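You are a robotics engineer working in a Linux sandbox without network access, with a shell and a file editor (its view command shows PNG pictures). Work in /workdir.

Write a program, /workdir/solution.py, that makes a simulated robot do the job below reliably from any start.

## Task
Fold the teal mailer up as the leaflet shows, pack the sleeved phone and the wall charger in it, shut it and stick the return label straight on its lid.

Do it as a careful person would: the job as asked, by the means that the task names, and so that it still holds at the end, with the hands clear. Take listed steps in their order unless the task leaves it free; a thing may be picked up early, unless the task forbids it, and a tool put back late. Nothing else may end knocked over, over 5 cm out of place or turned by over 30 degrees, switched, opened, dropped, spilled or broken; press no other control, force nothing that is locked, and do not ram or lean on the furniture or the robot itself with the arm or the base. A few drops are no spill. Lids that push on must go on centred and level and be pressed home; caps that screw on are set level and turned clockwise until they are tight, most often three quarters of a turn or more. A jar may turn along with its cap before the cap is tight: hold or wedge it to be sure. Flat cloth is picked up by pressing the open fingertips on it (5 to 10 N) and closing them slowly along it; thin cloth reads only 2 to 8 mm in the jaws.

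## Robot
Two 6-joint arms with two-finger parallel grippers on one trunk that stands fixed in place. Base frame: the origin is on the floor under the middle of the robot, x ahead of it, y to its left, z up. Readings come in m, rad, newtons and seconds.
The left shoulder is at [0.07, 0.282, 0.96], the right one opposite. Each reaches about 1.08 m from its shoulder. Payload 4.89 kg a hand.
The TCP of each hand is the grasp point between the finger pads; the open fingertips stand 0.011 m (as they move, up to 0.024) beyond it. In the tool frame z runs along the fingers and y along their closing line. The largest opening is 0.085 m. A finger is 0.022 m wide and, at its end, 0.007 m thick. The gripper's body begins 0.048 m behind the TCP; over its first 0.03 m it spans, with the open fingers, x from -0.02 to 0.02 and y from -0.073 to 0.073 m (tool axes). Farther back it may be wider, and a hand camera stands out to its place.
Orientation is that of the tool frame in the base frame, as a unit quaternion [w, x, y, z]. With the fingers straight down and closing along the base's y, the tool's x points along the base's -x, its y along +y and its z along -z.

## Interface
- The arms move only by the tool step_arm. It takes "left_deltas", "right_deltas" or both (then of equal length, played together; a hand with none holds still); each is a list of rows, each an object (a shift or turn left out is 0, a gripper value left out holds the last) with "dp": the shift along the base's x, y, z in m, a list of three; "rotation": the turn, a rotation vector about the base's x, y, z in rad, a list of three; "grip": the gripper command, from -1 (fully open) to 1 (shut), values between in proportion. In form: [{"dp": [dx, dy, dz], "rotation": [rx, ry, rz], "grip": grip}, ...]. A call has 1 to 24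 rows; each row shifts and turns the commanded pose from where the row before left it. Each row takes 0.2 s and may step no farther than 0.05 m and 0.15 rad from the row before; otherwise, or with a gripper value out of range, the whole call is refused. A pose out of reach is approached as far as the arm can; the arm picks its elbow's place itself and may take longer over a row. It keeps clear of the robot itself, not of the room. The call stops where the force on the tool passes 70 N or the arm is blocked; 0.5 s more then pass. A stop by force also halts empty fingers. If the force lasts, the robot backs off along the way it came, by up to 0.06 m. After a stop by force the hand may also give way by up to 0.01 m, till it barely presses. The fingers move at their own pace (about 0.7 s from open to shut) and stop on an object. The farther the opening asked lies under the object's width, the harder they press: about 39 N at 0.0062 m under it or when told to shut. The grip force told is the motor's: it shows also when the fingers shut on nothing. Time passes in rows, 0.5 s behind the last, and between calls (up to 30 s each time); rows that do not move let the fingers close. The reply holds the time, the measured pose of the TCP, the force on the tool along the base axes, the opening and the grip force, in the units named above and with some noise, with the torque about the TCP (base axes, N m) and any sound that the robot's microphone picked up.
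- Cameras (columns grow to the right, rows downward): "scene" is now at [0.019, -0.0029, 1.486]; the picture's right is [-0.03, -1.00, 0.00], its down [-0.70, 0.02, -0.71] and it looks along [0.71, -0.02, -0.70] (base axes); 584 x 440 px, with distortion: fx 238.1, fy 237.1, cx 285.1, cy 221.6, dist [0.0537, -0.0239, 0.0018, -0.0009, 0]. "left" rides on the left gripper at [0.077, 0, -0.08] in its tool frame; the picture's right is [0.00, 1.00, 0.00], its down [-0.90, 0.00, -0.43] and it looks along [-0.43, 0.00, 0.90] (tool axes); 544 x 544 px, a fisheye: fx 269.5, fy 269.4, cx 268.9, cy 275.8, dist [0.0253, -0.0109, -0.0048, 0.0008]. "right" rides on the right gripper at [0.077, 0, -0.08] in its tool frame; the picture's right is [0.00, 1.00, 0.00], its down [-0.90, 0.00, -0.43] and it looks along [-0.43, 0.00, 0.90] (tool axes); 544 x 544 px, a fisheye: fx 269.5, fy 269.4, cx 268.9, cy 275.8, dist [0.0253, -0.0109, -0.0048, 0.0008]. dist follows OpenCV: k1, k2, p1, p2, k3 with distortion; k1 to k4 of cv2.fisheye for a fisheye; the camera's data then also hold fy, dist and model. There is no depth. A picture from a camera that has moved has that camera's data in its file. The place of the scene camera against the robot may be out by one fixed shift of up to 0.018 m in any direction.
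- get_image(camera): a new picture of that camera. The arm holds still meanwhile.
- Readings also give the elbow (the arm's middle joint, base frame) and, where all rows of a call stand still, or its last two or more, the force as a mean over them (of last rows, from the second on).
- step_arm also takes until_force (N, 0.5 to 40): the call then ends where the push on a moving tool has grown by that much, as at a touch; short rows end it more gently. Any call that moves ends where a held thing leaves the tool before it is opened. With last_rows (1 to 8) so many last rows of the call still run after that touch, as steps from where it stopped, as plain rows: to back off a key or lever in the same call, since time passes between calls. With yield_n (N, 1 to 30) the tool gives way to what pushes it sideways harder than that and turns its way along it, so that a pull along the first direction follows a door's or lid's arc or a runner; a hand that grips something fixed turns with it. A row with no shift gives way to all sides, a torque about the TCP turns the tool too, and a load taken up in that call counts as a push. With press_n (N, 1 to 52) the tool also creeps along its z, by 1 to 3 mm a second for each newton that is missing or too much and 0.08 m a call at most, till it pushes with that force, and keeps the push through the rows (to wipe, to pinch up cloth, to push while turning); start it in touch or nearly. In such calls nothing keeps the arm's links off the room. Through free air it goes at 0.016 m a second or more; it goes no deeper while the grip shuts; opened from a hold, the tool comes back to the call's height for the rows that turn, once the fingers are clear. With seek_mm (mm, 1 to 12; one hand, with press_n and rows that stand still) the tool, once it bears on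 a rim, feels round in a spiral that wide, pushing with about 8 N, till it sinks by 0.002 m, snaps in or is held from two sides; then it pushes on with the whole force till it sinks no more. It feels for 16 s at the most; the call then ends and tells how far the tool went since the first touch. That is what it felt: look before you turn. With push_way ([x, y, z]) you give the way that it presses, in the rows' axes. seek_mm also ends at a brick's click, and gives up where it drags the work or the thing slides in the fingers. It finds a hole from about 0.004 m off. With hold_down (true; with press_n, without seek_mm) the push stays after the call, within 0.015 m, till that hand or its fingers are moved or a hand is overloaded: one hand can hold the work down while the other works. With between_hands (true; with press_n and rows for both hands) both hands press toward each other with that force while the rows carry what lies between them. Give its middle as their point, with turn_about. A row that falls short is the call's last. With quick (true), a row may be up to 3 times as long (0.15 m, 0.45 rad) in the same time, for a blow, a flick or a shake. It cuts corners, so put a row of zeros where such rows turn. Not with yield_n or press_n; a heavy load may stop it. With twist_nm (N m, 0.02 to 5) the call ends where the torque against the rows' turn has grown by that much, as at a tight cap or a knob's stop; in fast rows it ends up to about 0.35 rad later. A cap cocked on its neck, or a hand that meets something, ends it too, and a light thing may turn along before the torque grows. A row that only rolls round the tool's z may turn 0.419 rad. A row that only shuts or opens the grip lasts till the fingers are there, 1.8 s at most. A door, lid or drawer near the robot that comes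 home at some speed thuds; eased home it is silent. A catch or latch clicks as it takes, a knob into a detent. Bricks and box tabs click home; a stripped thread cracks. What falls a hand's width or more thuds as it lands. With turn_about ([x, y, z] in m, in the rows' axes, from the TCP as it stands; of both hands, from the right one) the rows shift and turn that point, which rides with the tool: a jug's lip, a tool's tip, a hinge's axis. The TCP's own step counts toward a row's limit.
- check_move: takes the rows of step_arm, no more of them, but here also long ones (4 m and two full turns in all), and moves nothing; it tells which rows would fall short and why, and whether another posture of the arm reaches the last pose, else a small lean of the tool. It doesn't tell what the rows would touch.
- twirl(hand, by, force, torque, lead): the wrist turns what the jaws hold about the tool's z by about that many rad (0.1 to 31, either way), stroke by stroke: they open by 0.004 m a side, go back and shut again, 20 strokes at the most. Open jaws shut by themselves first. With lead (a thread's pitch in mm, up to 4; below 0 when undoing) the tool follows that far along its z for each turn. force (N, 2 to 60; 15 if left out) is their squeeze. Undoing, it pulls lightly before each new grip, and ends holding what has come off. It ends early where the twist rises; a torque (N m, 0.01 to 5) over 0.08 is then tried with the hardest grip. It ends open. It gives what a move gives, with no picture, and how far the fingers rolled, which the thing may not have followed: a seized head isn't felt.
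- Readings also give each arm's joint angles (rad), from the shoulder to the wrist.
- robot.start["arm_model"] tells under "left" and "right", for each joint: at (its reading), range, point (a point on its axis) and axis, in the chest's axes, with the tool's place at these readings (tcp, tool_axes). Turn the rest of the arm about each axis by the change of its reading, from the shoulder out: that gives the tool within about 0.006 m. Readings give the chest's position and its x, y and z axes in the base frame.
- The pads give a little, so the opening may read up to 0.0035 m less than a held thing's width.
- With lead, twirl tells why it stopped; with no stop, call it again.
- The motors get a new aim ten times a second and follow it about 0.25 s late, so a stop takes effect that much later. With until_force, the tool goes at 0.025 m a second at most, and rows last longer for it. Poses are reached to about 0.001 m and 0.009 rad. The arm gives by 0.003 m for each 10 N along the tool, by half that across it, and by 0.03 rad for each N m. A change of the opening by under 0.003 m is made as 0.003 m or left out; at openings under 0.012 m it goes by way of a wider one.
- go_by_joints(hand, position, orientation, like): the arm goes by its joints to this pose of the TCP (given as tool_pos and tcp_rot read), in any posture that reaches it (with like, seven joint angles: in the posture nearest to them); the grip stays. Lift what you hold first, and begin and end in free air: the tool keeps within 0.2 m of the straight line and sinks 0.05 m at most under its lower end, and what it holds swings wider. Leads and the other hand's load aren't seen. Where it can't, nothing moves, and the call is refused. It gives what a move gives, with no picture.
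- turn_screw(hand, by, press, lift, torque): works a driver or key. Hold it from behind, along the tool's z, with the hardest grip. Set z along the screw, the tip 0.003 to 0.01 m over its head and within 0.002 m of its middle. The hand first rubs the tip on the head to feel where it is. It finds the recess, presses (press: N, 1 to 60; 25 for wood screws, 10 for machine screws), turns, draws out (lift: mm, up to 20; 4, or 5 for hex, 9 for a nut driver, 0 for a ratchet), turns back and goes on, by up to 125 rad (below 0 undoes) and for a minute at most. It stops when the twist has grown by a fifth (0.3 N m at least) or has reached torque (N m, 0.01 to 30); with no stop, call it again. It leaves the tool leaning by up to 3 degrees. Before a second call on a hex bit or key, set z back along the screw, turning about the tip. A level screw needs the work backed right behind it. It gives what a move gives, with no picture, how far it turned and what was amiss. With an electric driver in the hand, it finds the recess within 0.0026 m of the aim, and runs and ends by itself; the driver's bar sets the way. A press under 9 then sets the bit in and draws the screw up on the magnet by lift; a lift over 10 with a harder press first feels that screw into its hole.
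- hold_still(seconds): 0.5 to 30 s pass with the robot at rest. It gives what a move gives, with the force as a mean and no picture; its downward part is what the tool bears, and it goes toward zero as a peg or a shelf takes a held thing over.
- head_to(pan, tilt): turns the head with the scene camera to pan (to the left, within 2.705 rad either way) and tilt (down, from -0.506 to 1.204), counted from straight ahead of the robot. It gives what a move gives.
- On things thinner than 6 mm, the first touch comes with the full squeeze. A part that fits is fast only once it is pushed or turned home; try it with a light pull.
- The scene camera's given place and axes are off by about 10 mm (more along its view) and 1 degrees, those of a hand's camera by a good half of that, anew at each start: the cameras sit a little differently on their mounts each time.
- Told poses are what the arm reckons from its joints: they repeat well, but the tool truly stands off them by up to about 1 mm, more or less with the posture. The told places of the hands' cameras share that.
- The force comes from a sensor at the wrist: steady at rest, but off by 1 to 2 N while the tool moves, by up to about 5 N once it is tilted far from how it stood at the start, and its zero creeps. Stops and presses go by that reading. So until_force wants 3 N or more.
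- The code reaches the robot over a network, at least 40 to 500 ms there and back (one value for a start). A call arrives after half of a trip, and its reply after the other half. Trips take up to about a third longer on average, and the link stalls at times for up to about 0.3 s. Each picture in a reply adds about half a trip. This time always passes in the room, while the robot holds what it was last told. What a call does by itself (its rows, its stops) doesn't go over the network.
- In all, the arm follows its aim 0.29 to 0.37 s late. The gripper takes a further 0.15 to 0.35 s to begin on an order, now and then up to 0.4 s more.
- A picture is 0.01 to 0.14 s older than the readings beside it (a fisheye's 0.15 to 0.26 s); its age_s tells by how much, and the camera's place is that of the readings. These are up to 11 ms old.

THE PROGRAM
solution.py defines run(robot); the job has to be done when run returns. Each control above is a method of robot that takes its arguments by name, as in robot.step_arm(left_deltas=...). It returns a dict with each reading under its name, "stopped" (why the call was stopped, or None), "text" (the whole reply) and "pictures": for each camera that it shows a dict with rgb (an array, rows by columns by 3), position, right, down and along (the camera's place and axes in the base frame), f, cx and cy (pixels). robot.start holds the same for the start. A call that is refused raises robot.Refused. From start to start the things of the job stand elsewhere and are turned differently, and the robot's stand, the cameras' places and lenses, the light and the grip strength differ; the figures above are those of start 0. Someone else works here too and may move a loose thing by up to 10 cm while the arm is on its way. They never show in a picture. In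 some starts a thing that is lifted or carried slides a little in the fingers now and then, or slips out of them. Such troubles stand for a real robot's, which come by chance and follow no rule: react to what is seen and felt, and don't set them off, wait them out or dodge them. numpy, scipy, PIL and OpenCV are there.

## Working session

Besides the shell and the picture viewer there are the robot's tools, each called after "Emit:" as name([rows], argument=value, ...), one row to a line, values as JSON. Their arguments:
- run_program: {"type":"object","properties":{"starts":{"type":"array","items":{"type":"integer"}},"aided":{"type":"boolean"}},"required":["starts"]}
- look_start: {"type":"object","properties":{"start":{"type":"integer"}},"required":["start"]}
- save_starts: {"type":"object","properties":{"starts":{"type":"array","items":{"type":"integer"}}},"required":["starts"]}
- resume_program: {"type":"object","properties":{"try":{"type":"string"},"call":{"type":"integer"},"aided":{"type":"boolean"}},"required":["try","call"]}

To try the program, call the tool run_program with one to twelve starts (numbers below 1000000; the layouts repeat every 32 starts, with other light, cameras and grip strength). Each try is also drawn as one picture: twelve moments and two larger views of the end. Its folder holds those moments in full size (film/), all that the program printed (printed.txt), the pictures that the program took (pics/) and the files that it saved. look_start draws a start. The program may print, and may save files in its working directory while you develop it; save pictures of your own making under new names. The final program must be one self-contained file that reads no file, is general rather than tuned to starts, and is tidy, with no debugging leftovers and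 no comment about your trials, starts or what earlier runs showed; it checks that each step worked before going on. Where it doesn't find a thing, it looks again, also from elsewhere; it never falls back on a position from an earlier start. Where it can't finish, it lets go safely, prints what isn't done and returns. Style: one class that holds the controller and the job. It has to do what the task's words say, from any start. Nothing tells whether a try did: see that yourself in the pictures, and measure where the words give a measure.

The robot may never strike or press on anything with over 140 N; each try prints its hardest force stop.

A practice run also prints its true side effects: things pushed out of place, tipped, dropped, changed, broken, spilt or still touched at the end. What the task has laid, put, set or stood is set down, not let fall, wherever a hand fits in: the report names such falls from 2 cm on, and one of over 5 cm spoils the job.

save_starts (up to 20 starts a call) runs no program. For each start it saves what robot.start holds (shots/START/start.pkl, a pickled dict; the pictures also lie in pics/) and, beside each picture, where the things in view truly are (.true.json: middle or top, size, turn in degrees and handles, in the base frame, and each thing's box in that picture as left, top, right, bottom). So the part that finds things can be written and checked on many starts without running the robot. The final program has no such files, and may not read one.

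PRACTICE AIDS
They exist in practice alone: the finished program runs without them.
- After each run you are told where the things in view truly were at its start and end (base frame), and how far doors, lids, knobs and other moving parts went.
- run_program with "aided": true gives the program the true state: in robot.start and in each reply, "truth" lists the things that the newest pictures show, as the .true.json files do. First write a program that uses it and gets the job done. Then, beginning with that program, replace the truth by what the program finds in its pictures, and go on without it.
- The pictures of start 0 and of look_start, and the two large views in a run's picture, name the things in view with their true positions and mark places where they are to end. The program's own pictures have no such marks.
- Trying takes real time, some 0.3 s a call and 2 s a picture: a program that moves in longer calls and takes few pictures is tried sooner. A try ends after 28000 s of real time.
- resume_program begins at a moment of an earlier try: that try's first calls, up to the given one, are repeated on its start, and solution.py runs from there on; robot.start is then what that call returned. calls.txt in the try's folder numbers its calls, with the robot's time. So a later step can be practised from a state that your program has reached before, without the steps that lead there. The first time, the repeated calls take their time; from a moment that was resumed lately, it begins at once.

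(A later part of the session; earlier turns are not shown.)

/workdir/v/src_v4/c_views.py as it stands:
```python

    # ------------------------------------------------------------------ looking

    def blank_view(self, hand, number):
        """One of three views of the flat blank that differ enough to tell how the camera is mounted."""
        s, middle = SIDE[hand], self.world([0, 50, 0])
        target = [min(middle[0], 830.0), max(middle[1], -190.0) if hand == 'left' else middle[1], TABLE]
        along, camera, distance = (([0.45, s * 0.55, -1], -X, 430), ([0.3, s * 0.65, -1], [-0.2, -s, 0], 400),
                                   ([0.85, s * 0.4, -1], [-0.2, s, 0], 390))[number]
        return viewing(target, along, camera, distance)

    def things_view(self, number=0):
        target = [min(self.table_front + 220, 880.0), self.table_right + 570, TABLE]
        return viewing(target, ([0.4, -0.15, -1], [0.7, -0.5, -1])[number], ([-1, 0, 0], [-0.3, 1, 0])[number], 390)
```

```bash
cd /workdir; cat src/a_head.py src/b_card.py src/c_motion.py
```

```text
"""Folds the teal mailer, packs the phone and the charger, shuts the lid and labels it.

Lengths are in mm and angles in degrees.  The mailer's frame lies on the table under the
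middle of its base: x to the right as seen from its front wall, y toward the lid, z up.
"""
import re
from collections import namedtuple
from contextlib import suppress

import cv2
import numpy as np
from scipy.spatial.transform import Rotation

HANDS = ('left', 'right')
SIDE = {'left': -1, 'right': 1}
OTHER = {'left': 'right', 'right': 'left'}
X, Y, Z = np.eye(3)
TABLE = 740.0
CARD = 3.0
DEPTH = 435.0       # of the free part of the table, in front of the leaflet
LABEL = np.array([20.0, 0.0, 60.0])     # where the leaflet has the label's middle
SHUT = 1.5          # opening at which the two fingers work as one without squeezing

# A waypoint of the fingertips; a field left at None stays as it was.
Way = namedtuple('Way', 'tip rot gap speed wait', defaults=(None, None, None, None, 0.0))


class Failed(Exception):
    """A step did not work."""


def cos(a):
    return np.cos(np.radians(a))


def sin(a):
    return np.sin(np.radians(a))


def wrap(a):
    return (a + 180.0) % 360.0 - 180.0


def unit(v):
    v = np.asarray(v, float)
    return v / np.linalg.norm(v)


def turn(axis, angle):
    return Rotation.from_rotvec(unit(axis) * np.radians(angle)).as_matrix()


def angle_between(a, b):
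    return np.degrees(Rotation.from_matrix(a @ b.T).magnitude())


def tool(along, camera):
    """Tool axes with the fingers pointing `along` and the camera on the side `camera`."""
    z = unit(along)
    x = unit(np.asarray(camera, float) - z * np.dot(camera, z))
    return np.column_stack([x, np.cross(z, x), z])


def span(a, b, step):
    """Values from just after a to b, at most `step` apart."""
    return np.linspace(a, b, int(np.ceil(abs(b - a) / step - 1e-9)) + 1)[1:]


def overhang(gap):
    """How far the fingertips stand beyond the TCP at this opening."""
    return np.sqrt(57.5 ** 2 - (gap / 2 - 5.5) ** 2) - 33.0


def viewing(target, along, camera, distance):
    """The waypoint from which a hand's camera looks along the fingers at a target."""
    rot = tool(along, camera)
    return Way(np.asarray(target, float) + rot @ [-77.0, 0.0, 104.0 - distance], rot, SHUT)


def posture(hand, tcp, rot):
    """Heading of the arm, the three wrist angles and the stretch (1 = straight) for a pose."""
    side = -SIDE[hand]
    wrist = tcp - 242.0 * rot[:, 2] - [60.0, 420.0 * side, 960.0]
    heading = np.arctan2(wrist[1], wrist[0]) + side * np.arcsin(min(1.0, 134.0 / np.hypot(*wrist[:2])))
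    local = turn(Z, -np.degrees(heading)) @ rot @ turn(Y, 180)
    pitch, swing, roll = Rotation.from_matrix(local).as_euler('YXZ', degrees=True)
    ahead = wrist @ [np.cos(heading), np.sin(heading), 0.0] - 100.0 * cos(pitch)
    stretch = np.hypot(ahead, wrist[2] + 100.0 * sin(pitch)) / 817.0
    return np.array([np.degrees(heading), pitch, swing, roll]), stretch


def orientation(angles):
    """The tool axes that go with the angles of `posture`."""
    local = Rotation.from_euler('YXZ', angles[1:], degrees=True).as_matrix()
    return turn(Z, angles[0]) @ local @ turn(Y, 180)


def rectangle(x0, x1, y0, y1):
    return np.array([(x0, y0), (x1, y0), (x1, y1), (x0, y1)], float)


def panels():
    """The panels of the flat blank, parents first: parent, a point and the axis of the crease, outline."""
    out = {'base': (None, None, None, rectangle(-88, 88, -52.5, 52.5)),
           'front': ('base', (0, -52.5), -X, rectangle(-84.7, 84.7, -110, -52.5)),
           'back': ('base', (0, 52.5), X, rectangle(-84.7, 84.7, 52.5, 111)),
           'lid': ('back', (0, 111), X, rectangle(-77, 77, 111, 212)),
           'flap': ('lid', (0, 212), X, np.array([(-71.8, 212), (71.8, 212), (71.8, 243), (66.5, 255), (53, 262.7),
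                                                  (-53, 262.7), (-66.5, 255), (-71.8, 243)]))}
    ear = np.array([(84.7, 55.5), (129, 55.5), (132.6, 59), (132.6, 91.5), (108, 106.5), (84.7, 107.7)])
    wing = np.array([(77, 113), (92, 117), (106, 128), (117, 142), (125, 157), (125, 187.3), (77, 204.5)])
    inner = np.array([(153, -49.4), (208.5, -46.4), (208.5, 46.4), (153, 49.4)])
    for hand, s in SIDE.items():
        for name, parent, outline in (('front ear', 'front', ear * [1, -1]), ('back ear', 'back', ear),
                                      ('outer', 'base', rectangle(88, 146.5, -53.4, 53.4)),
                                      ('top', hand + ' outer', rectangle(146.5, 153, -49.5, 49.5)),
                                      ('inner', hand + ' top', inner), ('wing', 'lid', wing)):
            out[f'{hand} {name}'] = (parent, (s * outline[0, 0], 0), -s * Y, outline * [s, 1.0])
    return out


PANELS = panels()

# A thing on the table: the middle of its top, the heading of its length, and length, width and height.
Thing = namedtuple('Thing', 'top yaw size')


def flat(yaw):
    return turn(Z, yaw)[:2, :2]


def footprint(thing):
    """Points all round the outline of a thing."""
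    corners = rectangle(-0.5, 0.5, -0.5, 0.5) * thing.size[:2] @ flat(thing.yaw).T + thing.top[:2]
    return np.vstack([np.linspace(a, b, 6, endpoint=False) for a, b in zip(corners, np.roll(corners, 1, 0))])


def same_place(one, other):
    return np.linalg.norm(one.top - other.top) < 9 and abs(sin(one.yaw - other.yaw)) < 0.12


def distance_to(outline, points):
    """How far each point lies outside a convex outline; below 0 inside."""
    a, edge = outline, np.roll(outline, -1, 0) - outline
    off = points[:, None] - a
    along = np.clip((off * edge).sum(-1) / (edge * edge).sum(-1), 0, 1)
    distance = np.linalg.norm(off - along[..., None] * edge, axis=-1).min(1)
    side = edge[:, 0] * off[..., 1] - edge[:, 1] * off[..., 0]
    return np.where((side > 0).all(1) | (side < 0).all(1), -distance, distance)


def clearance(pose, points):
    """The room between the flat blank at (x, y, yaw) and the nearest of these points."""
    points = (points - pose[:2]) @ flat(pose[2])
    return min(distance_to(panel[3], points).min() for panel in PANELS.values())


def distance_to_thing(thing, points):
    """How far the nearest of these points lies from a thing that stands on the table."""
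    beside = np.abs((points[:, :2] - thing.top[:2]) @ flat(thing.yaw)) - thing.size[:2] / 2
    out = np.column_stack([beside, points[:, 2] - thing.top[2]])
    return (np.linalg.norm(np.maximum(out, 0), axis=1) + np.minimum(out.max(1), 0)).min()


def hand_points(way):
    """Points on the outside of a hand and its camera."""
    half = way.gap / 2
    outline = [(0, half + 7, 11), (17, half + 14, 12), (34, half + 23, 13), (51, half + 31, 14),
               (70, 48 + half / 2, 14), (88, 61 + half / 4, 14), (40, half, 20), (65, half / 2 + 10, 20)]
    points = [(a * x, b * y, -up) for up, y, x in outline for a in (-1, 0, 1) for b in (-1, 1)]
    points += [(40 * cos(a), 40 * sin(a), -up) for a in range(0, 360, 45) for up in (88, 120, 160)]
    points += [(x, y, -up) for x in (65, 95) for y in (-19, 19) for up in (88, 125)]
    return way.tip + np.array(points) @ way.rot.T


class MailerJob:
    """The controller and the job."""

    def __init__(self, robot):
        self.robot = robot
        self.now = robot.start
        self.aim = {hand: self.measured(hand) for hand in HANDS}
        self.mounts = {camera: np.zeros(6) for camera in (*HANDS, 'scene')}
        self.origin, self.axes, self.angles = np.zeros(3), np.eye(3), {}
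        self.table_front = self.table_right = None
        self.things = {}            # those that lie on the table
        self.let_go = set()         # those that have been let go in the tray
        self.holder = None          # the hand that holds the mailer down
        self.carrying = None        # what the left hand carries, and where it took it
        self.clicks = 0

    # ------------------------------------------------------------------ readings

    def measured(self, hand):
        w, x, y, z = self.now[hand + '_tcp_rot']
        rot = Rotation.from_quat([x, y, z, w]).as_matrix()
        gap = float(np.clip(self.gap(hand), 0.0, 85.0))
        return Way(1000.0 * np.asarray(self.now[hand + '_tool_pos']) + overhang(gap) * rot[:, 2], rot, gap)

    def gap(self, hand):
        return 1000.0 * self.now[hand + '_opening']

    def force(self, hand):
        return np.asarray(self.now[hand + '_contact_force'], float)

    # ------------------------------------------------------------------ the mailer's frame

    def pose(self):
        return np.array([*self.origin[:2], np.degrees(np.arctan2(self.axes[1, 0], self.axes[0, 0]))])

    def set_pose(self, pose):
        self.origin, self.axes = np.array([*pose[:2], TABLE]), turn(Z, pose[2])

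    def lid_angle(self):
        """How far the lid stands above level."""
        return 180.0 - self.angles['back'] - self.angles.get('lid', 0.0)

    def world(self, point):
        return self.origin + self.axes @ np.asarray(point, float)

    def local(self, point):
        return (np.asarray(point, float) - self.origin) @ self.axes

    def at(self, point, rot=None, gap=None, speed=None):
        """A waypoint given in the mailer's frame."""
        return Way(self.world(point), None if rot is None else self.axes @ rot, gap, speed)

    # ------------------------------------------------------------------ motion

    def sample(self, hand, path, speed):
        """The aim after each row along a path of waypoints."""
        last, out = self.aim[hand], []
        for way in path:
            goal = Way(*(old if new is None else new for old, new in zip(last[:3], way[:3])))
            ends = [w.tip - overhang(w.gap) * w.rot[:, 2] for w in (last, goal)]
            swing = Rotation.from_matrix(goal.rot @ last.rot.T).as_rotvec()
            a, b = posture(hand, ends[0], last.rot)[0], posture(hand, ends[1], goal.rot)[0]
            by_joints = np.abs(b - a).max() > 40.0
            rows = int(np.ceil(np.linalg.norm(goal.tip - last.tip) / (0.2 * (way.speed or speed)) - 1e-6))
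            rows = max(rows, int(np.ceil(np.linalg.norm(swing) / 0.145)), int(goal.gap != last.gap))
            while rows:
                part = [last]
                for t in np.arange(1, rows + 1) / rows:
                    rot = orientation(a + t * (b - a)) if by_joints else \
                        Rotation.from_rotvec(t * swing).as_matrix() @ last.rot
                    gap = goal.gap if min(goal.gap, last.gap) < 15.0 else last.gap + t * (goal.gap - last.gap)
                    part.append(Way(last.tip + t * (goal.tip - last.tip), rot, gap))
                steps = [self.row(p, q) for p, q in zip(part, part[1:])]
                if all(np.linalg.norm(s['dp']) < 0.0495 and np.linalg.norm(s['rotation']) < 0.149 for s in steps):
                    out += part[1:]
                    break
                rows += 1
            out += [goal] * int(round(way.wait / 0.2))
            last = goal
        return out

    @staticmethod
    def row(old, new):
        shift = new.tip - overhang(new.gap) * new.rot[:, 2] - old.tip + overhang(old.gap) * old.rot[:, 2]
        row = dict(dp=(shift / 1000.0).tolist(),
                   rotation=Rotation.from_matrix(new.rot @ old.rot.T).as_rotvec().tolist())
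        if new.gap != old.gap:
            row['grip'] = float(np.clip(1.0 - new.gap / 42.5, -1.0, 1.0))
        return row

    def note(self, reply):
        self.now = reply
        self.clicks += 'click' in reply['text']

    def move(self, paths, speed=240.0, touch=None):
        """Takes the hands along their paths together; tells whether a touch of `touch` newtons ended it."""
        aims = {hand: self.sample(hand, paths.get(hand, ()), speed) for hand in HANDS}
        for _ in range(30):
            if not any(aims.values()):
                break
            count = min(24, max(map(len, aims.values())))
            call = dict(until_force=touch) if touch else {}
            for hand, rows in aims.items():
                if rows:
                    part = [self.aim[hand]] + (rows + rows[-1:] * count)[:count]
                    call[hand + '_deltas'] = [self.row(p, q) for p, q in zip(part, part[1:])]
                    self.aim[hand] = part[-1]
            self.note(self.robot.step_arm(**call))
            stopped, wanted = self.now['stopped'], dict(self.aim)
            if not stopped and 'out of reach' not in self.now['text']:
                aims = {hand: rows[count:] for hand, rows in aims.items()}
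                continue
            for hand in HANDS:
                if stopped or aims[hand]:
                    self.take_measured(hand)
            if stopped and touch and 'as was asked' in stopped:
                return True
            if stopped and (self.carrying or 'left the tool' not in stopped):
                raise Failed(stopped)
            # Card that gives way under the fingers is told as a lost load: go on from that row.
            row = stopped and re.search(r'row (\d+)', self.now['text'])
            for hand, rows in aims.items():
                rows = rows[int(row[1]) - 1 if row else count:] or [wanted[hand]] * bool(stopped)
                aims[hand] = self.sample(hand, rows[:1], 100.0) + rows[1:]
        for hand in paths:
            if np.linalg.norm(self.force(hand)) < 3.0 and np.linalg.norm(self.lag(hand)) > 3.5:
                self.say('resync %s %s' % (hand, self.lag(hand)))
                self.take_measured(hand)
        return False

    def lag(self, hand):
        """How far the TCP stands short of its aim."""
        tip, rot, gap = self.aim[hand][:3]
        return tip - overhang(gap) * rot[:, 2] - 1000.0 * np.asarray(self.now[hand + '_tool_pos'])

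    def take_measured(self, hand):
        """After a stop the robot aims at where it stands; the opening asked is sent anew."""
        tip, rot, gap = self.measured(hand)[:3]
        keep = self.aim[hand].gap
        keep = keep if abs(keep - gap) < 8.0 else gap
        self.aim[hand] = Way(tip + (overhang(keep) - overhang(gap)) * rot[:, 2], rot, keep)

    def go(self, hand, path, speed=240.0, touch=None):
        return self.move({hand: path}, speed, touch)

    def grip(self, hand, gap):
        """Opens or shuts the fingers with the hand at rest, and waits for them."""
        tip, rot, old = self.aim[hand][:3]
        self.note(self.robot.step_arm(**{hand + '_deltas': [dict(grip=float(np.clip(1.0 - gap / 42.5, -1.0, 1.0)))]}))
        self.aim[hand] = Way(tip + (overhang(gap) - overhang(old)) * rot[:, 2], rot, gap)
        if self.now['stopped']:
            for each in HANDS:
                self.take_measured(each)
        return self.gap(hand)

    def rest(self, seconds):
        self.note(self.robot.hold_still(seconds=seconds))

    def retreat(self):
        """Both hands let go of what they touch, and back off along their fingers and upward."""
        with suppress(Failed):
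            if self.still_held():
                self.put_back()
        self.holder = self.carrying = None
        for hand in HANDS:
            self.take_measured(hand)
            if self.now[hand + '_finger_force'] > 8 and self.gap(hand) > 3:
                self.grip(hand, min(85.0, self.gap(hand) + 10))
            tip, rot = self.aim[hand][:2]
            if tip[2] < TABLE + 200:
                back = tip - 50 * rot[:, 2] + 15 * Z
                with suppress(Failed):
                    self.go(hand, [Way(back, speed=80), Way([*back[:2], TABLE + 240], speed=150)])
```

```bash
cd /workdir; cat src/b_vision.py
```

```text
# ---------------------------------------------------------------------- pictures
# A colour gives a signal whose steepest fall is its edge, and how surely each pixel is of that colour.

def teal(r, g, b):
    return g - r, np.clip((g - r - 4) / (0.12 * (g + r) + 4) - 0.5, 0, 1) * (b < 1.35 * g + 12)


def pink(r, g, b):
    share = np.clip(((r + b) / 2 - g - 3) / (0.5 * np.minimum(0.17 * g, 255 - g) + 2) - 0.4, 0, 1)
    return b - g + 0.5 * (r - g), share * (b > g - 0.1 * r) * (g > 0.4 * r) * (r > 0.85 * b)


def white(r, g, b):
    tint = (np.maximum(r, g) - np.minimum(r, b)) / (r + 20)
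    return np.minimum(np.minimum(r, g), b), np.clip((0.28 - tint) / 0.2, 0, 1) * np.clip((b - 80) / 50, 0, 1)


def wood(r, g, b):
    return r - b, np.clip((r - b) / (0.08 * r + 5) - 1.0, 0, 1) * np.clip((r - 90) / 40, 0, 1)


class View:
    """A picture and the camera that took it."""

    def __init__(self, camera, picture, mount):
        self.camera, self.picture, self.layers = camera, picture, {}
        self.rgb = cv2.GaussianBlur(np.asarray(picture['rgb'], np.float32), (0, 0), 0.7)
        self.seat(mount)
        rows, columns = np.indices(self.rgb.shape[:2])
        self.open = ((self.rgb.max(-1) > 70) | (teal(*cv2.split(self.rgb))[1] > 0.3)).astype(np.float32)
        self.open *= np.hypot(columns - picture['cx'], rows - picture['cy']) < 272
        self.open[:3] = self.open[-3:] = self.open[:, :3] = self.open[:, -3:] = 0

    def seat(self, mount):
        """Corrects the told place of the camera by a small turn and shift in its own axes."""
        told = np.column_stack([self.picture[axis] for axis in ('right', 'down', 'along')])
        self.axes = told @ cv2.Rodrigues(np.radians(mount[:3]))[0]
        self.position = 1000.0 * np.asarray(self.picture['position']) + told @ mount[3:]

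    def pixels(self, points):
        x, y, z = np.moveaxis((points - self.position) @ self.axes, -1, 0)
        k, off = self.picture['dist'], np.hypot(x, y) + 1e-9
        if self.picture['model'] == 'fisheye':
            angle = np.minimum(np.arctan2(off, z), 1.5)
            square = angle * angle
            scale = angle * (1 + square * (k[0] + square * (k[1] + square * (k[2] + square * k[3])))) / off
            u, v = x * scale, y * scale
        else:
            x, y = np.array([x, y]) / np.maximum(z, off / 1.7)
            square = x * x + y * y
            scale = 1 + square * (k[0] + square * (k[1] + square * k[4]))
            u = x * scale + 2 * k[2] * x * y + k[3] * (square + 2 * x * x)
            v = y * scale + 2 * k[3] * x * y + k[2] * (square + 2 * y * y)
        return np.stack([self.picture['f'] * u + self.picture['cx'], self.picture['fy'] * v + self.picture['cy']], -1)

    def layer(self, colour):
        if colour not in self.layers:
            self.layers[colour] = [np.float32(part) for part in colour(*cv2.split(self.rgb))]
        return self.layers[colour]

    def share(self, colour, points):
        """How surely each point shows this colour, and whether it shows at all."""
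        at = np.clip(self.pixels(points) + 0.5, 0, np.array(self.open.shape[::-1]) - 1).astype(int)
        return self.layer(colour)[1][at[..., 1], at[..., 0]], self.open[at[..., 1], at[..., 0]]

    def mask(self, outlines):
        mask = np.zeros(self.open.shape, np.uint8)
        for outline in outlines:
            cv2.fillPoly(mask, [np.int32(outline * 16)], 1, shift=4)
        return mask


def sample(image, pixels):
    pixels = np.float32(pixels)
    return cv2.remap(image, pixels[..., 0], pixels[..., 1], cv2.INTER_LINEAR).reshape(pixels.shape[:-1])


def dotted(corners, step):
    """Points all round an outline."""
    out = []
    for a, b in zip(corners, np.roll(corners, -1, 0)):
        count = int(np.ceil(np.linalg.norm(b - a) / step))
        out.append(a + (np.arange(count)[:, None] + 0.5) / count * (b - a))
    return np.vstack(out)


def edges(view, outlines, colour, reach):
    """Searches across the silhouette of some outlines for the edge of a colour.

    Gives the points of the silhouette that are in sight, their normals and how far out the edge lies, in pixels.
    """
    points, normals = np.vstack(outlines), []
    for outline in outlines:
        along = np.roll(outline, -1, 0) - np.roll(outline, 1, 0)
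        across = along[:, ::-1] * [1, -1] * np.sign(cv2.contourArea(np.float32(outline), True))
        normals.append(across / (np.linalg.norm(across, axis=1, keepdims=True) + 1e-9))
    normals, steps = np.vstack(normals), np.arange(-reach - 3, reach + 4.0)
    lines = points[:, None] + steps[:, None] * normals[:, None]
    covered = sample(np.float32(view.mask(outlines)), points[:, None] + [[[2.5], [4], [6]]] * normals[:, None])
    signal, share = (sample(layer, lines) for layer in view.layer(colour))
    fall = signal[:, :-2] - signal[:, 2:]
    score = fall[:, 2:-2] * (share[:, :-6] - share[:, 6:] > 0.25) * (1 - 0.5 * (steps[3:-3] / (reach + 1)) ** 2)
    score *= (fall[:, 2:-2] >= fall[:, 1:-3]) & (fall[:, 2:-2] > fall[:, 3:-1])
    best = score.argmax(1)
    before, peak, after = (np.take_along_axis(fall, best[:, None] + n, 1)[:, 0] for n in (1, 2, 3))
    offsets = steps[best + 3] + 0.5 * (after - before) / np.maximum(2 * peak - before - after, 1e-6)
    offsets[score.max(1) < 6] = np.nan
    seen = np.flatnonzero((covered.max(1) < 0.01) & (sample(view.open, lines)[:, reach + 1] > 0.5))
    return seen, normals[seen], offsets[seen]


def fit(model, start, spread, colour, reaches):
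    """Moves a model till its silhouettes lie on the edges of a colour.

    The model gives pairs of a view and the outlines in it; `spread` is how unsure each starting value is.
    Gives the values and the part of the silhouettes that was found.
    """
    start, spread = np.asarray(start, float), np.asarray(spread, float)
    change = np.zeros(len(start))
    for reach in reaches:
        drawn = model(start + change * spread)
        found = [edges(view, outlines, colour, reach) for view, outlines in drawn]

        def across(drawing):
            return np.concatenate([(np.vstack(outlines)[seen] * normals).sum(1)
                                   for (_, outlines), (seen, normals, _) in zip(drawing, found)])

        offsets, here = np.concatenate([part[2] for part in found]), across(drawn)
        good = np.isfinite(offsets)
        slopes = np.column_stack([across(model(start + (change + nudge) * spread)) - here
                                  for nudge in 0.01 * np.eye(len(start))])[good] / 0.01
        step, errors = np.zeros(len(start)), offsets[good]
        for width in np.geomspace(reach, max(0.8, reach / 4), 6):
            weighted = slopes.T / (1 + ((errors - slopes @ step) / width) ** 2) ** 2 / 4
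            step = np.linalg.solve(weighted @ slopes + np.eye(len(start)), weighted @ errors - change)
        change += step
    return start + change * spread, (np.abs(errors - slopes @ step) < 1.5).sum() / max(len(offsets), 20)


def scan(views, colour, inside, outside, poses):
    """How well a colour fills the points `inside` and shuns those `outside`, at each of some poses (x, y, yaw)."""
    points, scores = np.vstack([inside, outside]), []
    for part in np.array_split(poses, 1 + len(poses) * len(points) // 200000):
        c, s = cos(part[:, 2:]), sin(part[:, 2:])
        placed = np.stack(np.broadcast_arrays(part[:, :1] + c * points[:, 0] - s * points[:, 1],
                                              part[:, 1:2] + s * points[:, 0] + c * points[:, 1], points[:, 2]), -1)
        shares = [view.share(colour, placed)[0] for view in views]
        scores.append(np.mean([share[:, :len(inside)].mean(1) - share[:, len(inside):].sum(1) / max(1, len(outside))
                               for share in shares], axis=0))
    return np.concatenate(scores)


def grid(*axes):
    return np.stack(np.meshgrid(*axes, indexing='ij'), -1).reshape(-1, len(axes)).astype(float)


def lifted(points, height):
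    return np.column_stack([points, np.full(len(points), height)])


OUTLINES = {name: lifted(dotted(panel[3], 9.0), CARD / 2) for name, panel in PANELS.items()}
CREASES = list(PANELS)[1:]
LID = ('lid', 'flap', 'left wing', 'right wing')


def folded(angles):
    """The axes and the origin of each panel in the mailer's frame, with the creases folded by these angles."""
    out = {'base': (np.eye(3), np.zeros(3))}
    for name in CREASES:
        parent, pivot, axis, _ = PANELS[name]
        rot, pivot = cv2.Rodrigues(axis * np.radians(angles.get(name, 0.0)))[0], np.array([*pivot, CARD / 2])
        out[name] = out[parent][0] @ rot, out[parent][0] @ (pivot - rot @ pivot) + out[parent][1]
    return out


def draw_mailer(views, pose, angles):
    """The outlines of the faces that the panels turn toward each camera."""
    axes, origin, drawing = turn(Z, pose[2]), np.array([*pose[:2], TABLE]), []
    panels = [(OUTLINES[name] @ (axes @ rot).T + axes @ shift + origin, axes @ rot[:, 2])
              for name, (rot, shift) in folded(angles).items()]
    ends = np.cumsum([len(points) for points, _ in panels])[:-1]
    for view in views:
        faces = [points + CARD / 2 * np.clip((view.position - points[0]) @ normal / 20, -1, 1) * normal
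                 for points, normal in panels]
        drawing.append((view, np.split(view.pixels(np.vstack(faces)), ends)))
    return drawing


def search_mailer(views, pose, angles, reach, swing):
    """The pose within `reach` and `swing` of a guess at which the mailer best covers what is teal, and how well."""
    inside = np.vstack([(0.7 * OUTLINES[name][::4] + 0.3 * OUTLINES[name].mean(0)) @ rot.T + shift
                        for name, (rot, shift) in folded(angles).items()])
    around = grid(np.arange(-270, 271, 30), np.arange(-180, 331, 30))
    apart = np.linalg.norm(around[:, None] - inside[:, :2], axis=-1).min(1)
    outside = lifted(around[(apart > 30) & (apart < 58)], 0.0)
    for reach, step, swing, notch in ((reach, 25, swing, 15), (24, 6, 12, 3)):
        shifts = np.arange(-reach, reach + 1, step)
        poses = pose + grid(shifts, shifts, np.arange(-swing, swing + 1, notch))
        scores = scan(views, teal, inside + TABLE * Z, outside + TABLE * Z, poses)
        pose = poses[scores.argmax()]
    return pose, scores.max()


def likeliest_angle(views, pose, angles, crease, guess):
    """The angle of one crease at which the mailer best covers what is teal in the pictures."""
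    votes = [view.open * (2 * view.layer(teal)[1] - 1) for view in views]
    tried = guess + np.arange(-108.0, 43.0, 6.0)
    tried = tried[(tried > -50) & (tried < max(guess + 1, 93 if crease == 'lid' else 108))]
    scores = [sum(cv2.sumElems(vote * view.mask(outlines))[0]
                  for vote, (view, outlines) in zip(votes, draw_mailer(views, pose, {**angles, crease: angle})))
              for angle in tried]
    return tried[np.argmax(scores - 8.0 * np.abs(tried - guess))]


def fit_mailer(views, pose, angles, loose=()):
    """The mailer's pose and the angles of its folded creases, of which the `loose` ones are little known."""
    def model(values):
        return draw_mailer(views, values[:3], dict(zip(angles, values[3:])))

    spread = [4, 4, 2] + [7 if name in loose else 2 for name in angles]
    values, found = fit(model, [*pose, *angles.values()], spread, teal, (12, 8, 5, 3, 2))
    return values[:3], dict(zip(angles, values[3:])), found


def table_edge(views, axis, near):
    """Where the table top begins along x or y, as seen from over the table near a point on it."""
    inward, along = np.eye(3)[axis], np.eye(3)[1 - axis]
    tried, score = np.arange(-450, 100, 0.5), 0.0
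    points = near + tried[:, None, None] * inward + np.arange(-200, 201, 20)[:, None] * along
    for view in views:
        signal, share = view.layer(wood)
        outer, before, after, inner = (view.pixels(points + step * inward) for step in (-7, -1.5, 1.5, 7))
        rise = np.clip(sample(signal, after) - sample(signal, before), 0, 60) * sample(share, inner)
        rise *= (1 - sample(share, outer)) * (1 - sample(view.layer(teal)[1], outer))
        score = score + rise.sum(1) * (view.position[axis] > near[axis] + tried + 10)
    return near[axis] + tried[score.argmax()]


# What the cameras go by: a colour, the length, width and height of the part that has it, and whether its sides do.
Look = namedtuple('Look', 'colour size solid')
LOOKS = {'phone': [Look(pink, (104.0, 59.0, 17.0), True)],
         'label': [Look(white, (60.0, 85.0, 52.5), False)],
         'charger': [Look(white, (45.0, 35.0, 22.0), False), Look(white, (45.0, 21.0, 36.0), False)]}


def fit_thing(views, look, pose, floor=TABLE, reaches=(10, 7, 4, 2)):
    """The pose of a thing near a guess, and how well it fits the pictures."""
    half = np.array(look.size[:2]) / 2
    round_off = 2.5
    corners = [(x, y) for a, b in rectangle(-1, 1, -1, 1) * half
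               for x, y in [(a, b - np.sign(b) * round_off), (a - np.sign(a) * round_off, b)][::1 if a * b > 0 else -1]]
    outline = dotted(np.array(corners), 4.0)
    levels = (look.size[2] - 1.5, 2.0) if look.solid else (look.size[2] - 0.5,)

    def model(values):
        rim = outline @ flat(values[2]).T + values[:2]
        return [(view, [view.pixels(lifted(rim, floor + level)) for level in levels]) for view in views]

    return fit(model, pose, [10, 10, 15], look.colour, reaches)


def search_thing(views, look, area, avoid=(), floor=TABLE):
    """The likeliest pose of a thing within an area (x0, x1, y0, y1) and off some others, and how well it fits."""
    size, step = np.array(look.size[:2]), min(look.size[:2]) / 4
    box = rectangle(-0.5, 0.5, -0.5, 0.5)
    inside = lifted(dotted(box * (size - 12), size.sum() / 7), floor + look.size[2])
    outside = lifted(dotted(box * (size + 20), size.sum() / 5), floor + look.size[2])
    spots = grid(np.arange(*area[:2], step), np.arange(*area[2:], step), [0])
    for other in avoid:
        spots = spots[distance_to(footprint(other)[::6], spots[:, :2]) > 8]
    middle = lifted(box * min(size) * 0.6, floor + look.size[2]) if look.colour is white else inside
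    spots = spots[np.argsort(-scan(views, look.colour, middle, outside, spots))[:300]]
    poses = (spots[:, None] + grid([0], [0], np.arange(0, 180, 15))).reshape(-1, 3)
    scores, results = scan(views, look.colour, inside, outside, poses), []
    for _ in range(4):
        guess = poses[scores.argmax()]
        pose, found = fit_thing(views, look, guess, floor)
        results.append((pose, found * np.clip(2 * scan(views, look.colour, inside, outside, pose[None])[0], 0, 1)))
        scores[(np.linalg.norm(poses[:, :2] - guess[:2], axis=1) < 25) & (abs(sin(poses[:, 2] - guess[2])) < 0.6)] = -1
    return max(results, key=lambda result: result[1])


def described(name, look, pose, views, floor=TABLE):
    """The whole thing of which this part was found."""
    middle, yaw, size = pose[:2], pose[2], np.array(look.size)
    if name == 'phone':
        # The phone stands out of its sleeve at the end where no table shows.
        end = lifted(grid([58, 64, 70], [-15, 0, 15]), floor + 12)
        yaw += 180 * scan(views, wood, end, end[:0], pose + grid([0], [0], [0, 180])).argmin()
        middle, size[0] = middle + flat(yaw) @ [11, 0], 126
    elif name == 'charger':
        size += [38, 1, 0]                  # its pins may be at either end
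    else:
        yaw += 180 * (sin(yaw) > 0)         # the end with the barcode overhangs the block toward the robot
        size[1] += 16                       # and the block stands out behind
    return Thing(np.array([*middle, floor + size[2]]), yaw, size)


def fit_held_label(views, tip, axes):
    """How the label lies in fingers that point along the y of `axes` and down: its shift, its turn and the fit."""
    outline = dotted(rectangle(-30, 30, -42.5, 42.5), 4.0)

    def model(values):
        points = lifted(outline @ flat(values[2]).T + [values[0], 31.5 + values[1]], values[3])
        return [(view, [view.pixels(tip + points @ (axes @ turn(X, -values[4])).T)]) for view in views]

    values, found = fit(model, [0, 0, 0, 0, 35], [6, 6, 6, 0.7, 3], white, (12, 8, 5, 3, 2))
    return values[:3], found
```

```bash
cd /workdir; cat src/c_views.py src/d_align.py
```

```text
    # ------------------------------------------------------------------ looking

    def look(self, *cameras):
        """New pictures, taken once the arms have come to rest."""
        self.rest(0.8)
        return [View(camera, self.robot.get_image(camera=camera)['pictures'][camera], self.mounts[camera])
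                for camera in cameras]

    def blank_view(self, hand, number):
        """One of three views of the flat blank that differ enough to tell how the camera is mounted."""
        s, middle = SIDE[hand], self.world([0, 50, 0])
        target = [min(middle[0], 830.0), max(middle[1], -190.0) if hand == 'left' else middle[1], TABLE]
        along, camera, distance = (([0.45, s * 0.55, -1], -X, 430), ([0.12, s * 0.65, -1], [-0.2, -s, 0], 400),
                                   ([0.85, s * 0.4, -1], [-0.2, s, 0], 390))[number]
        return viewing(target, along, camera, distance)

    def aside(self, hand):
        """Where a hand waits, looking at the mailer."""
        s = SIDE[hand]
        return self.at(*viewing([0, 25, 75], [-s * 0.66, 0.45, -0.6], [s, -0.7, 0], 320)[:3])

    def sight_blank(self):
        """Finds the blank roughly with the scene camera, turning the head if need be."""
        for pan in (None, -0.5, 0.4):
            if pan is not None:
                self.note(self.robot.head_to(pan=pan, tilt=0.75))
            pose, score = search_mailer(self.look('scene'), np.array([850.0, -100.0, 0.0]), {}, 450, 180)
            if score > 0.5:
                return self.set_pose(pose)
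        raise Failed('the blank is not in sight')

    def survey(self):
        """Finds the blank and the table's edges, and from the blank's outline how the hands' cameras sit."""
        def model(values):
            for view in views:
                view.seat(values[3:9] if view.camera == 'left' else values[9:])
            return draw_mailer(views, values[:3], {})

        self.sight_blank()
        views = []
        for numbers in ((0, 1), (2, 2), (1, 0)):
            self.move({hand: [self.blank_view(hand, number)] for hand, number in zip(HANDS, numbers)})
            views += self.look(*HANDS)
        pose = search_mailer(views, self.pose(), {}, 150, 180)[0]
        values, found = fit(model, [*pose, *np.zeros(12)], [20, 20, 10] + [0.5, 0.5, 0.5, 5, 5, 5] * 2, teal,
                            (20, 14, 8, 5, 3, 2))
        model(values)
        self.set_pose(values[:3])
        self.mounts.update(left=values[3:9], right=values[9:])
        self.table_front, self.table_right = (table_edge(views, axis, self.origin) + 4 for axis in (0, 1))
        self.saw('survey', found, views)
        return found > 0.72

    def find_mailer(self, expected=(), cameras=HANDS):
        """Takes the mailer's pose, and the angles of the creases just folded, from the free hands' cameras."""
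        views, results = self.look(*(hand for hand in cameras if hand != self.holder)), []
        known = {**self.angles, **dict(expected)}
        loose = [crease for crease in known if crease in expected or crease in LID and len(views) > 1]
        for reach in (0, 50, 125, 250):
            pose, angles = self.pose(), dict(known)
            if reach:
                pose = search_mailer(views, pose, angles, reach, 15 * (2 + reach // 50))[0]
            for _ in range(2):
                for crease in known if reach > 50 else loose:
                    angles[crease] = likeliest_angle(views, pose, angles, crease, known[crease])
                pose, angles, found = fit_mailer(views, pose, angles, loose)
                results.append((found - reach / 2500, pose, dict(angles)))
                self.saw('mailer', found, views, pose, {crease: angles[crease] for crease in loose})
                if found > 0.85:
                    break
            found, pose, angles = max(results, key=lambda result: result[0])
            if found > (0.6 if reach else 0.78):
                break
        if found < 0.5:
            raise Failed('the mailer is not where or as it should be')
        # One camera tells less than two, so a small change that it shows is taken by half.
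        change = np.array([*(pose - self.pose())[:2], wrap(pose[2] - self.pose()[2])])
        self.set_pose(pose - change / 2 * (len(views) == 1 and np.abs(change).max() < 3))
        self.angles.update({crease: angles[crease] for crease in loose})
        return views

    def spot(self, name, views, near=None):
        """Looks for a thing in these pictures, all over the table or near where it was; tells whether it is there."""
        area = np.array([self.table_front + 10, self.table_front + DEPTH, self.table_right + 20, self.table_right + 770])
        if near is not None:
            area = np.clip(np.repeat(near[:2], 2) + [-125, 125, -125, 125], area[[0, 0, 2, 2]], area[[1, 1, 3, 3]])
        others = self.others(name)
        pose, found, look = max((search_thing(views, look, area, others) + (look,) for look in LOOKS[name]),
                                key=lambda result: result[1] - 0.1 * (result[2] is not LOOKS[name][0]))
        self.saw(name, found, views, pose)
        sure = found > (0.45 if look.solid else 0.6)
        if sure:
            self.things[name] = described(name, look, pose, views)
        return sure

    def find_things(self, *names, needed=None):
        """The left hand looks for things, from more and more places till it has those needed; gives the rest."""
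        target, missing = [min(self.table_front + 220, 880.0), self.table_right + 570, TABLE], names
        for shift, along, camera in ((0, [0.4, -0.15, -1], -X), (0, [0.7, -0.5, -1], [-0.3, 1, 0]),
                                     (-130 * X, [0.1, -0.2, -1], -X), (-220 * Y, [0.45, -0.5, -1], -X)):
            self.go('left', [viewing(np.add(target, shift), along, camera, 390)])
            views = self.look('left')
            missing = [name for name in missing
                       if not (name in self.things and self.spot(name, views, self.things[name].top) or self.spot(name, views))]
            if not missing or needed and needed not in missing:
                break
        return missing

    def refind(self, name):
        if self.find_things(name):
            raise Failed(f'the {name} is not in sight')

    # ------------------------------------------------------------------ laying the blank ready

    def obstacles(self):
        return np.vstack([footprint(thing) for thing in self.things.values()])

    def work_pose(self):
        """Square to the table, the front wall over its edge, as near the middle as the things allow."""
        points, elbow_room = self.obstacles(), rectangle(-240, -100, 0, 130)
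        for y in np.arange(max(-120.0, self.table_right + 170), self.table_right + 165, -5):
            pose = np.array([self.table_front + 16, y, -90])
            if clearance(pose, points) > 35 and distance_to(elbow_room, (points - pose[:2]) @ flat(-90)).min() > 8:
                break
        return pose

    def drag_route(self, goal):
        """Poses from here to the goal, swerving to the right as far as the things require."""
        start, points, best = self.pose(), self.obstacles(), None
        change = np.array([*(goal - start)[:2], wrap(goal[2] - start[2])])
        t = np.linspace(0, 1, 25)[:, None]
        pivot = np.array([0.0, 50.0])
        ends = [pose[:2] + flat(pose[2]) @ pivot for pose in (start, goal)]
        for swerve in range(0, 160, 15):
            yaws = start[2] + change[2] * np.clip((t[:, 0] - 0.12 * (swerve > 0)) / (1 - 0.2 * (swerve > 0)), 0, 1)
            pivots = ends[0] + t * (ends[1] - ends[0]) - [0, swerve] * np.minimum(1, np.minimum(5 * t, 5 - 5 * t))
            route = np.array([[*(p - flat(yaw) @ pivot), yaw] for p, yaw in zip(pivots, yaws)])
            room = [clearance(pose, points) for pose in route]
            score = min(0.0, *(np.array(room) - np.minimum(20, room[0] + 60 * t[:, 0] - 1)))
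            if pivots[:, 1].min() < self.table_right + 90 and best:
                break
            if best is None or score > best[0] + 0.5:
                best = score, route
        return best[1]

    def drag_spots(self, route):
        """Two spots of the blank that stay over the table and in reach, one for each hand."""
        spots = grid(np.arange(-140, 141, 20), np.arange(-90, 200, 20))
        for corner in rectangle(-14, 14, -14, 14):
            spots = spots[np.min([distance_to(panel[3], spots + corner) for panel in PANELS.values()], axis=0) < 0.1]
        tracks = np.array([spots @ flat(pose[2]).T + pose[:2] for pose in route])
        usable = ((tracks[..., 0] > self.table_front + 22) & (tracks[..., 1] > self.table_right + 22)).all(0)
        reach = {hand: np.linalg.norm(tracks - [60, -420 * s], axis=-1).max(0) for hand, s in SIDE.items()}
        apart = (tracks[:, :, None, 1] - tracks[:, None, :, 1]).min(0)
        score = np.minimum(apart, 190) - np.maximum(reach['left'] - 900, 0)[:, None] - np.maximum(reach['right'] - 900, 0)
        score = score - 0.1 * np.linalg.norm((spots[:, None] + spots) / 2 - [0, 40], axis=-1)
        score[~usable], score[:, ~usable] = -1e3, -1e3
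        left, right = np.unravel_index(score.argmax(), score.shape)
        return {'left': spots[left], 'right': spots[right]}, score.max()

    def drag(self, route):
        """Both hands press on the blank and slide it along as much of the route as one hold allows."""
        for count in range(len(route), 3, -2):
            spots, score = self.drag_spots(route[:count])
            if score > 120:
                break
        route = route[:count]
        down, slide, up = {}, {}, {}
        for hand, s in SIDE.items():
            rot = tool([0.25, s * 0.36, -1], [-1, 0, 0])
            track = [np.array([*(flat(pose[2]) @ spots[hand] + pose[:2]), TABLE + CARD]) for pose in route]
            rise = 11 * abs(rot[2, 0]) + 7.3 * abs(rot[2, 1])
            down[hand] = [Way(track[0] + 100 * Z, rot, SHUT), Way(track[0] + (rise + 8) * Z),
                          Way(track[0] + (rise - 7) * Z, speed=50)]
            every = max(1, int(12 * len(route) / max(1, np.abs(np.diff(route, axis=0)).sum(0) @ [1, 1, 2])))
            slide[hand] = [Way(point + (rise - 7) * Z, speed=1e4) for point in track[:0:-every][::-1]]
            beyond = track[-1] + 3.0 * unit(track[-1] - track[-2] + 1e-6 * X)       # the arm gives by this much
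            slide[hand].append(Way(beyond + (rise - 7) * Z))
            up[hand] = [Way(beyond + (rise + 8) * Z, speed=60), Way(beyond + 110 * Z)]
        self.move({hand: path[:1] for hand, path in down.items()})
        self.move({hand: path[1:] for hand, path in down.items()})
        self.say('pressed %s %s' % (spots, route[-1]))
        self.move(slide)
        self.say('slid')
        self.move(up)
        self.set_pose(route[-1])

    def find_blank(self):
        self.move({hand: [self.blank_view(hand, 0)] for hand in HANDS})
        self.find_mailer()

    def lay_ready(self):
        """Slides the blank to where it is folded."""
        goal = self.work_pose()
        for _ in range(5):
            self.find_blank()
            error = self.pose() - goal
            if abs(error[0]) < 4 and abs(error[1]) < 12 and abs(wrap(error[2])) < 2:
                return True
            self.drag(self.drag_route(goal))
        return False
```

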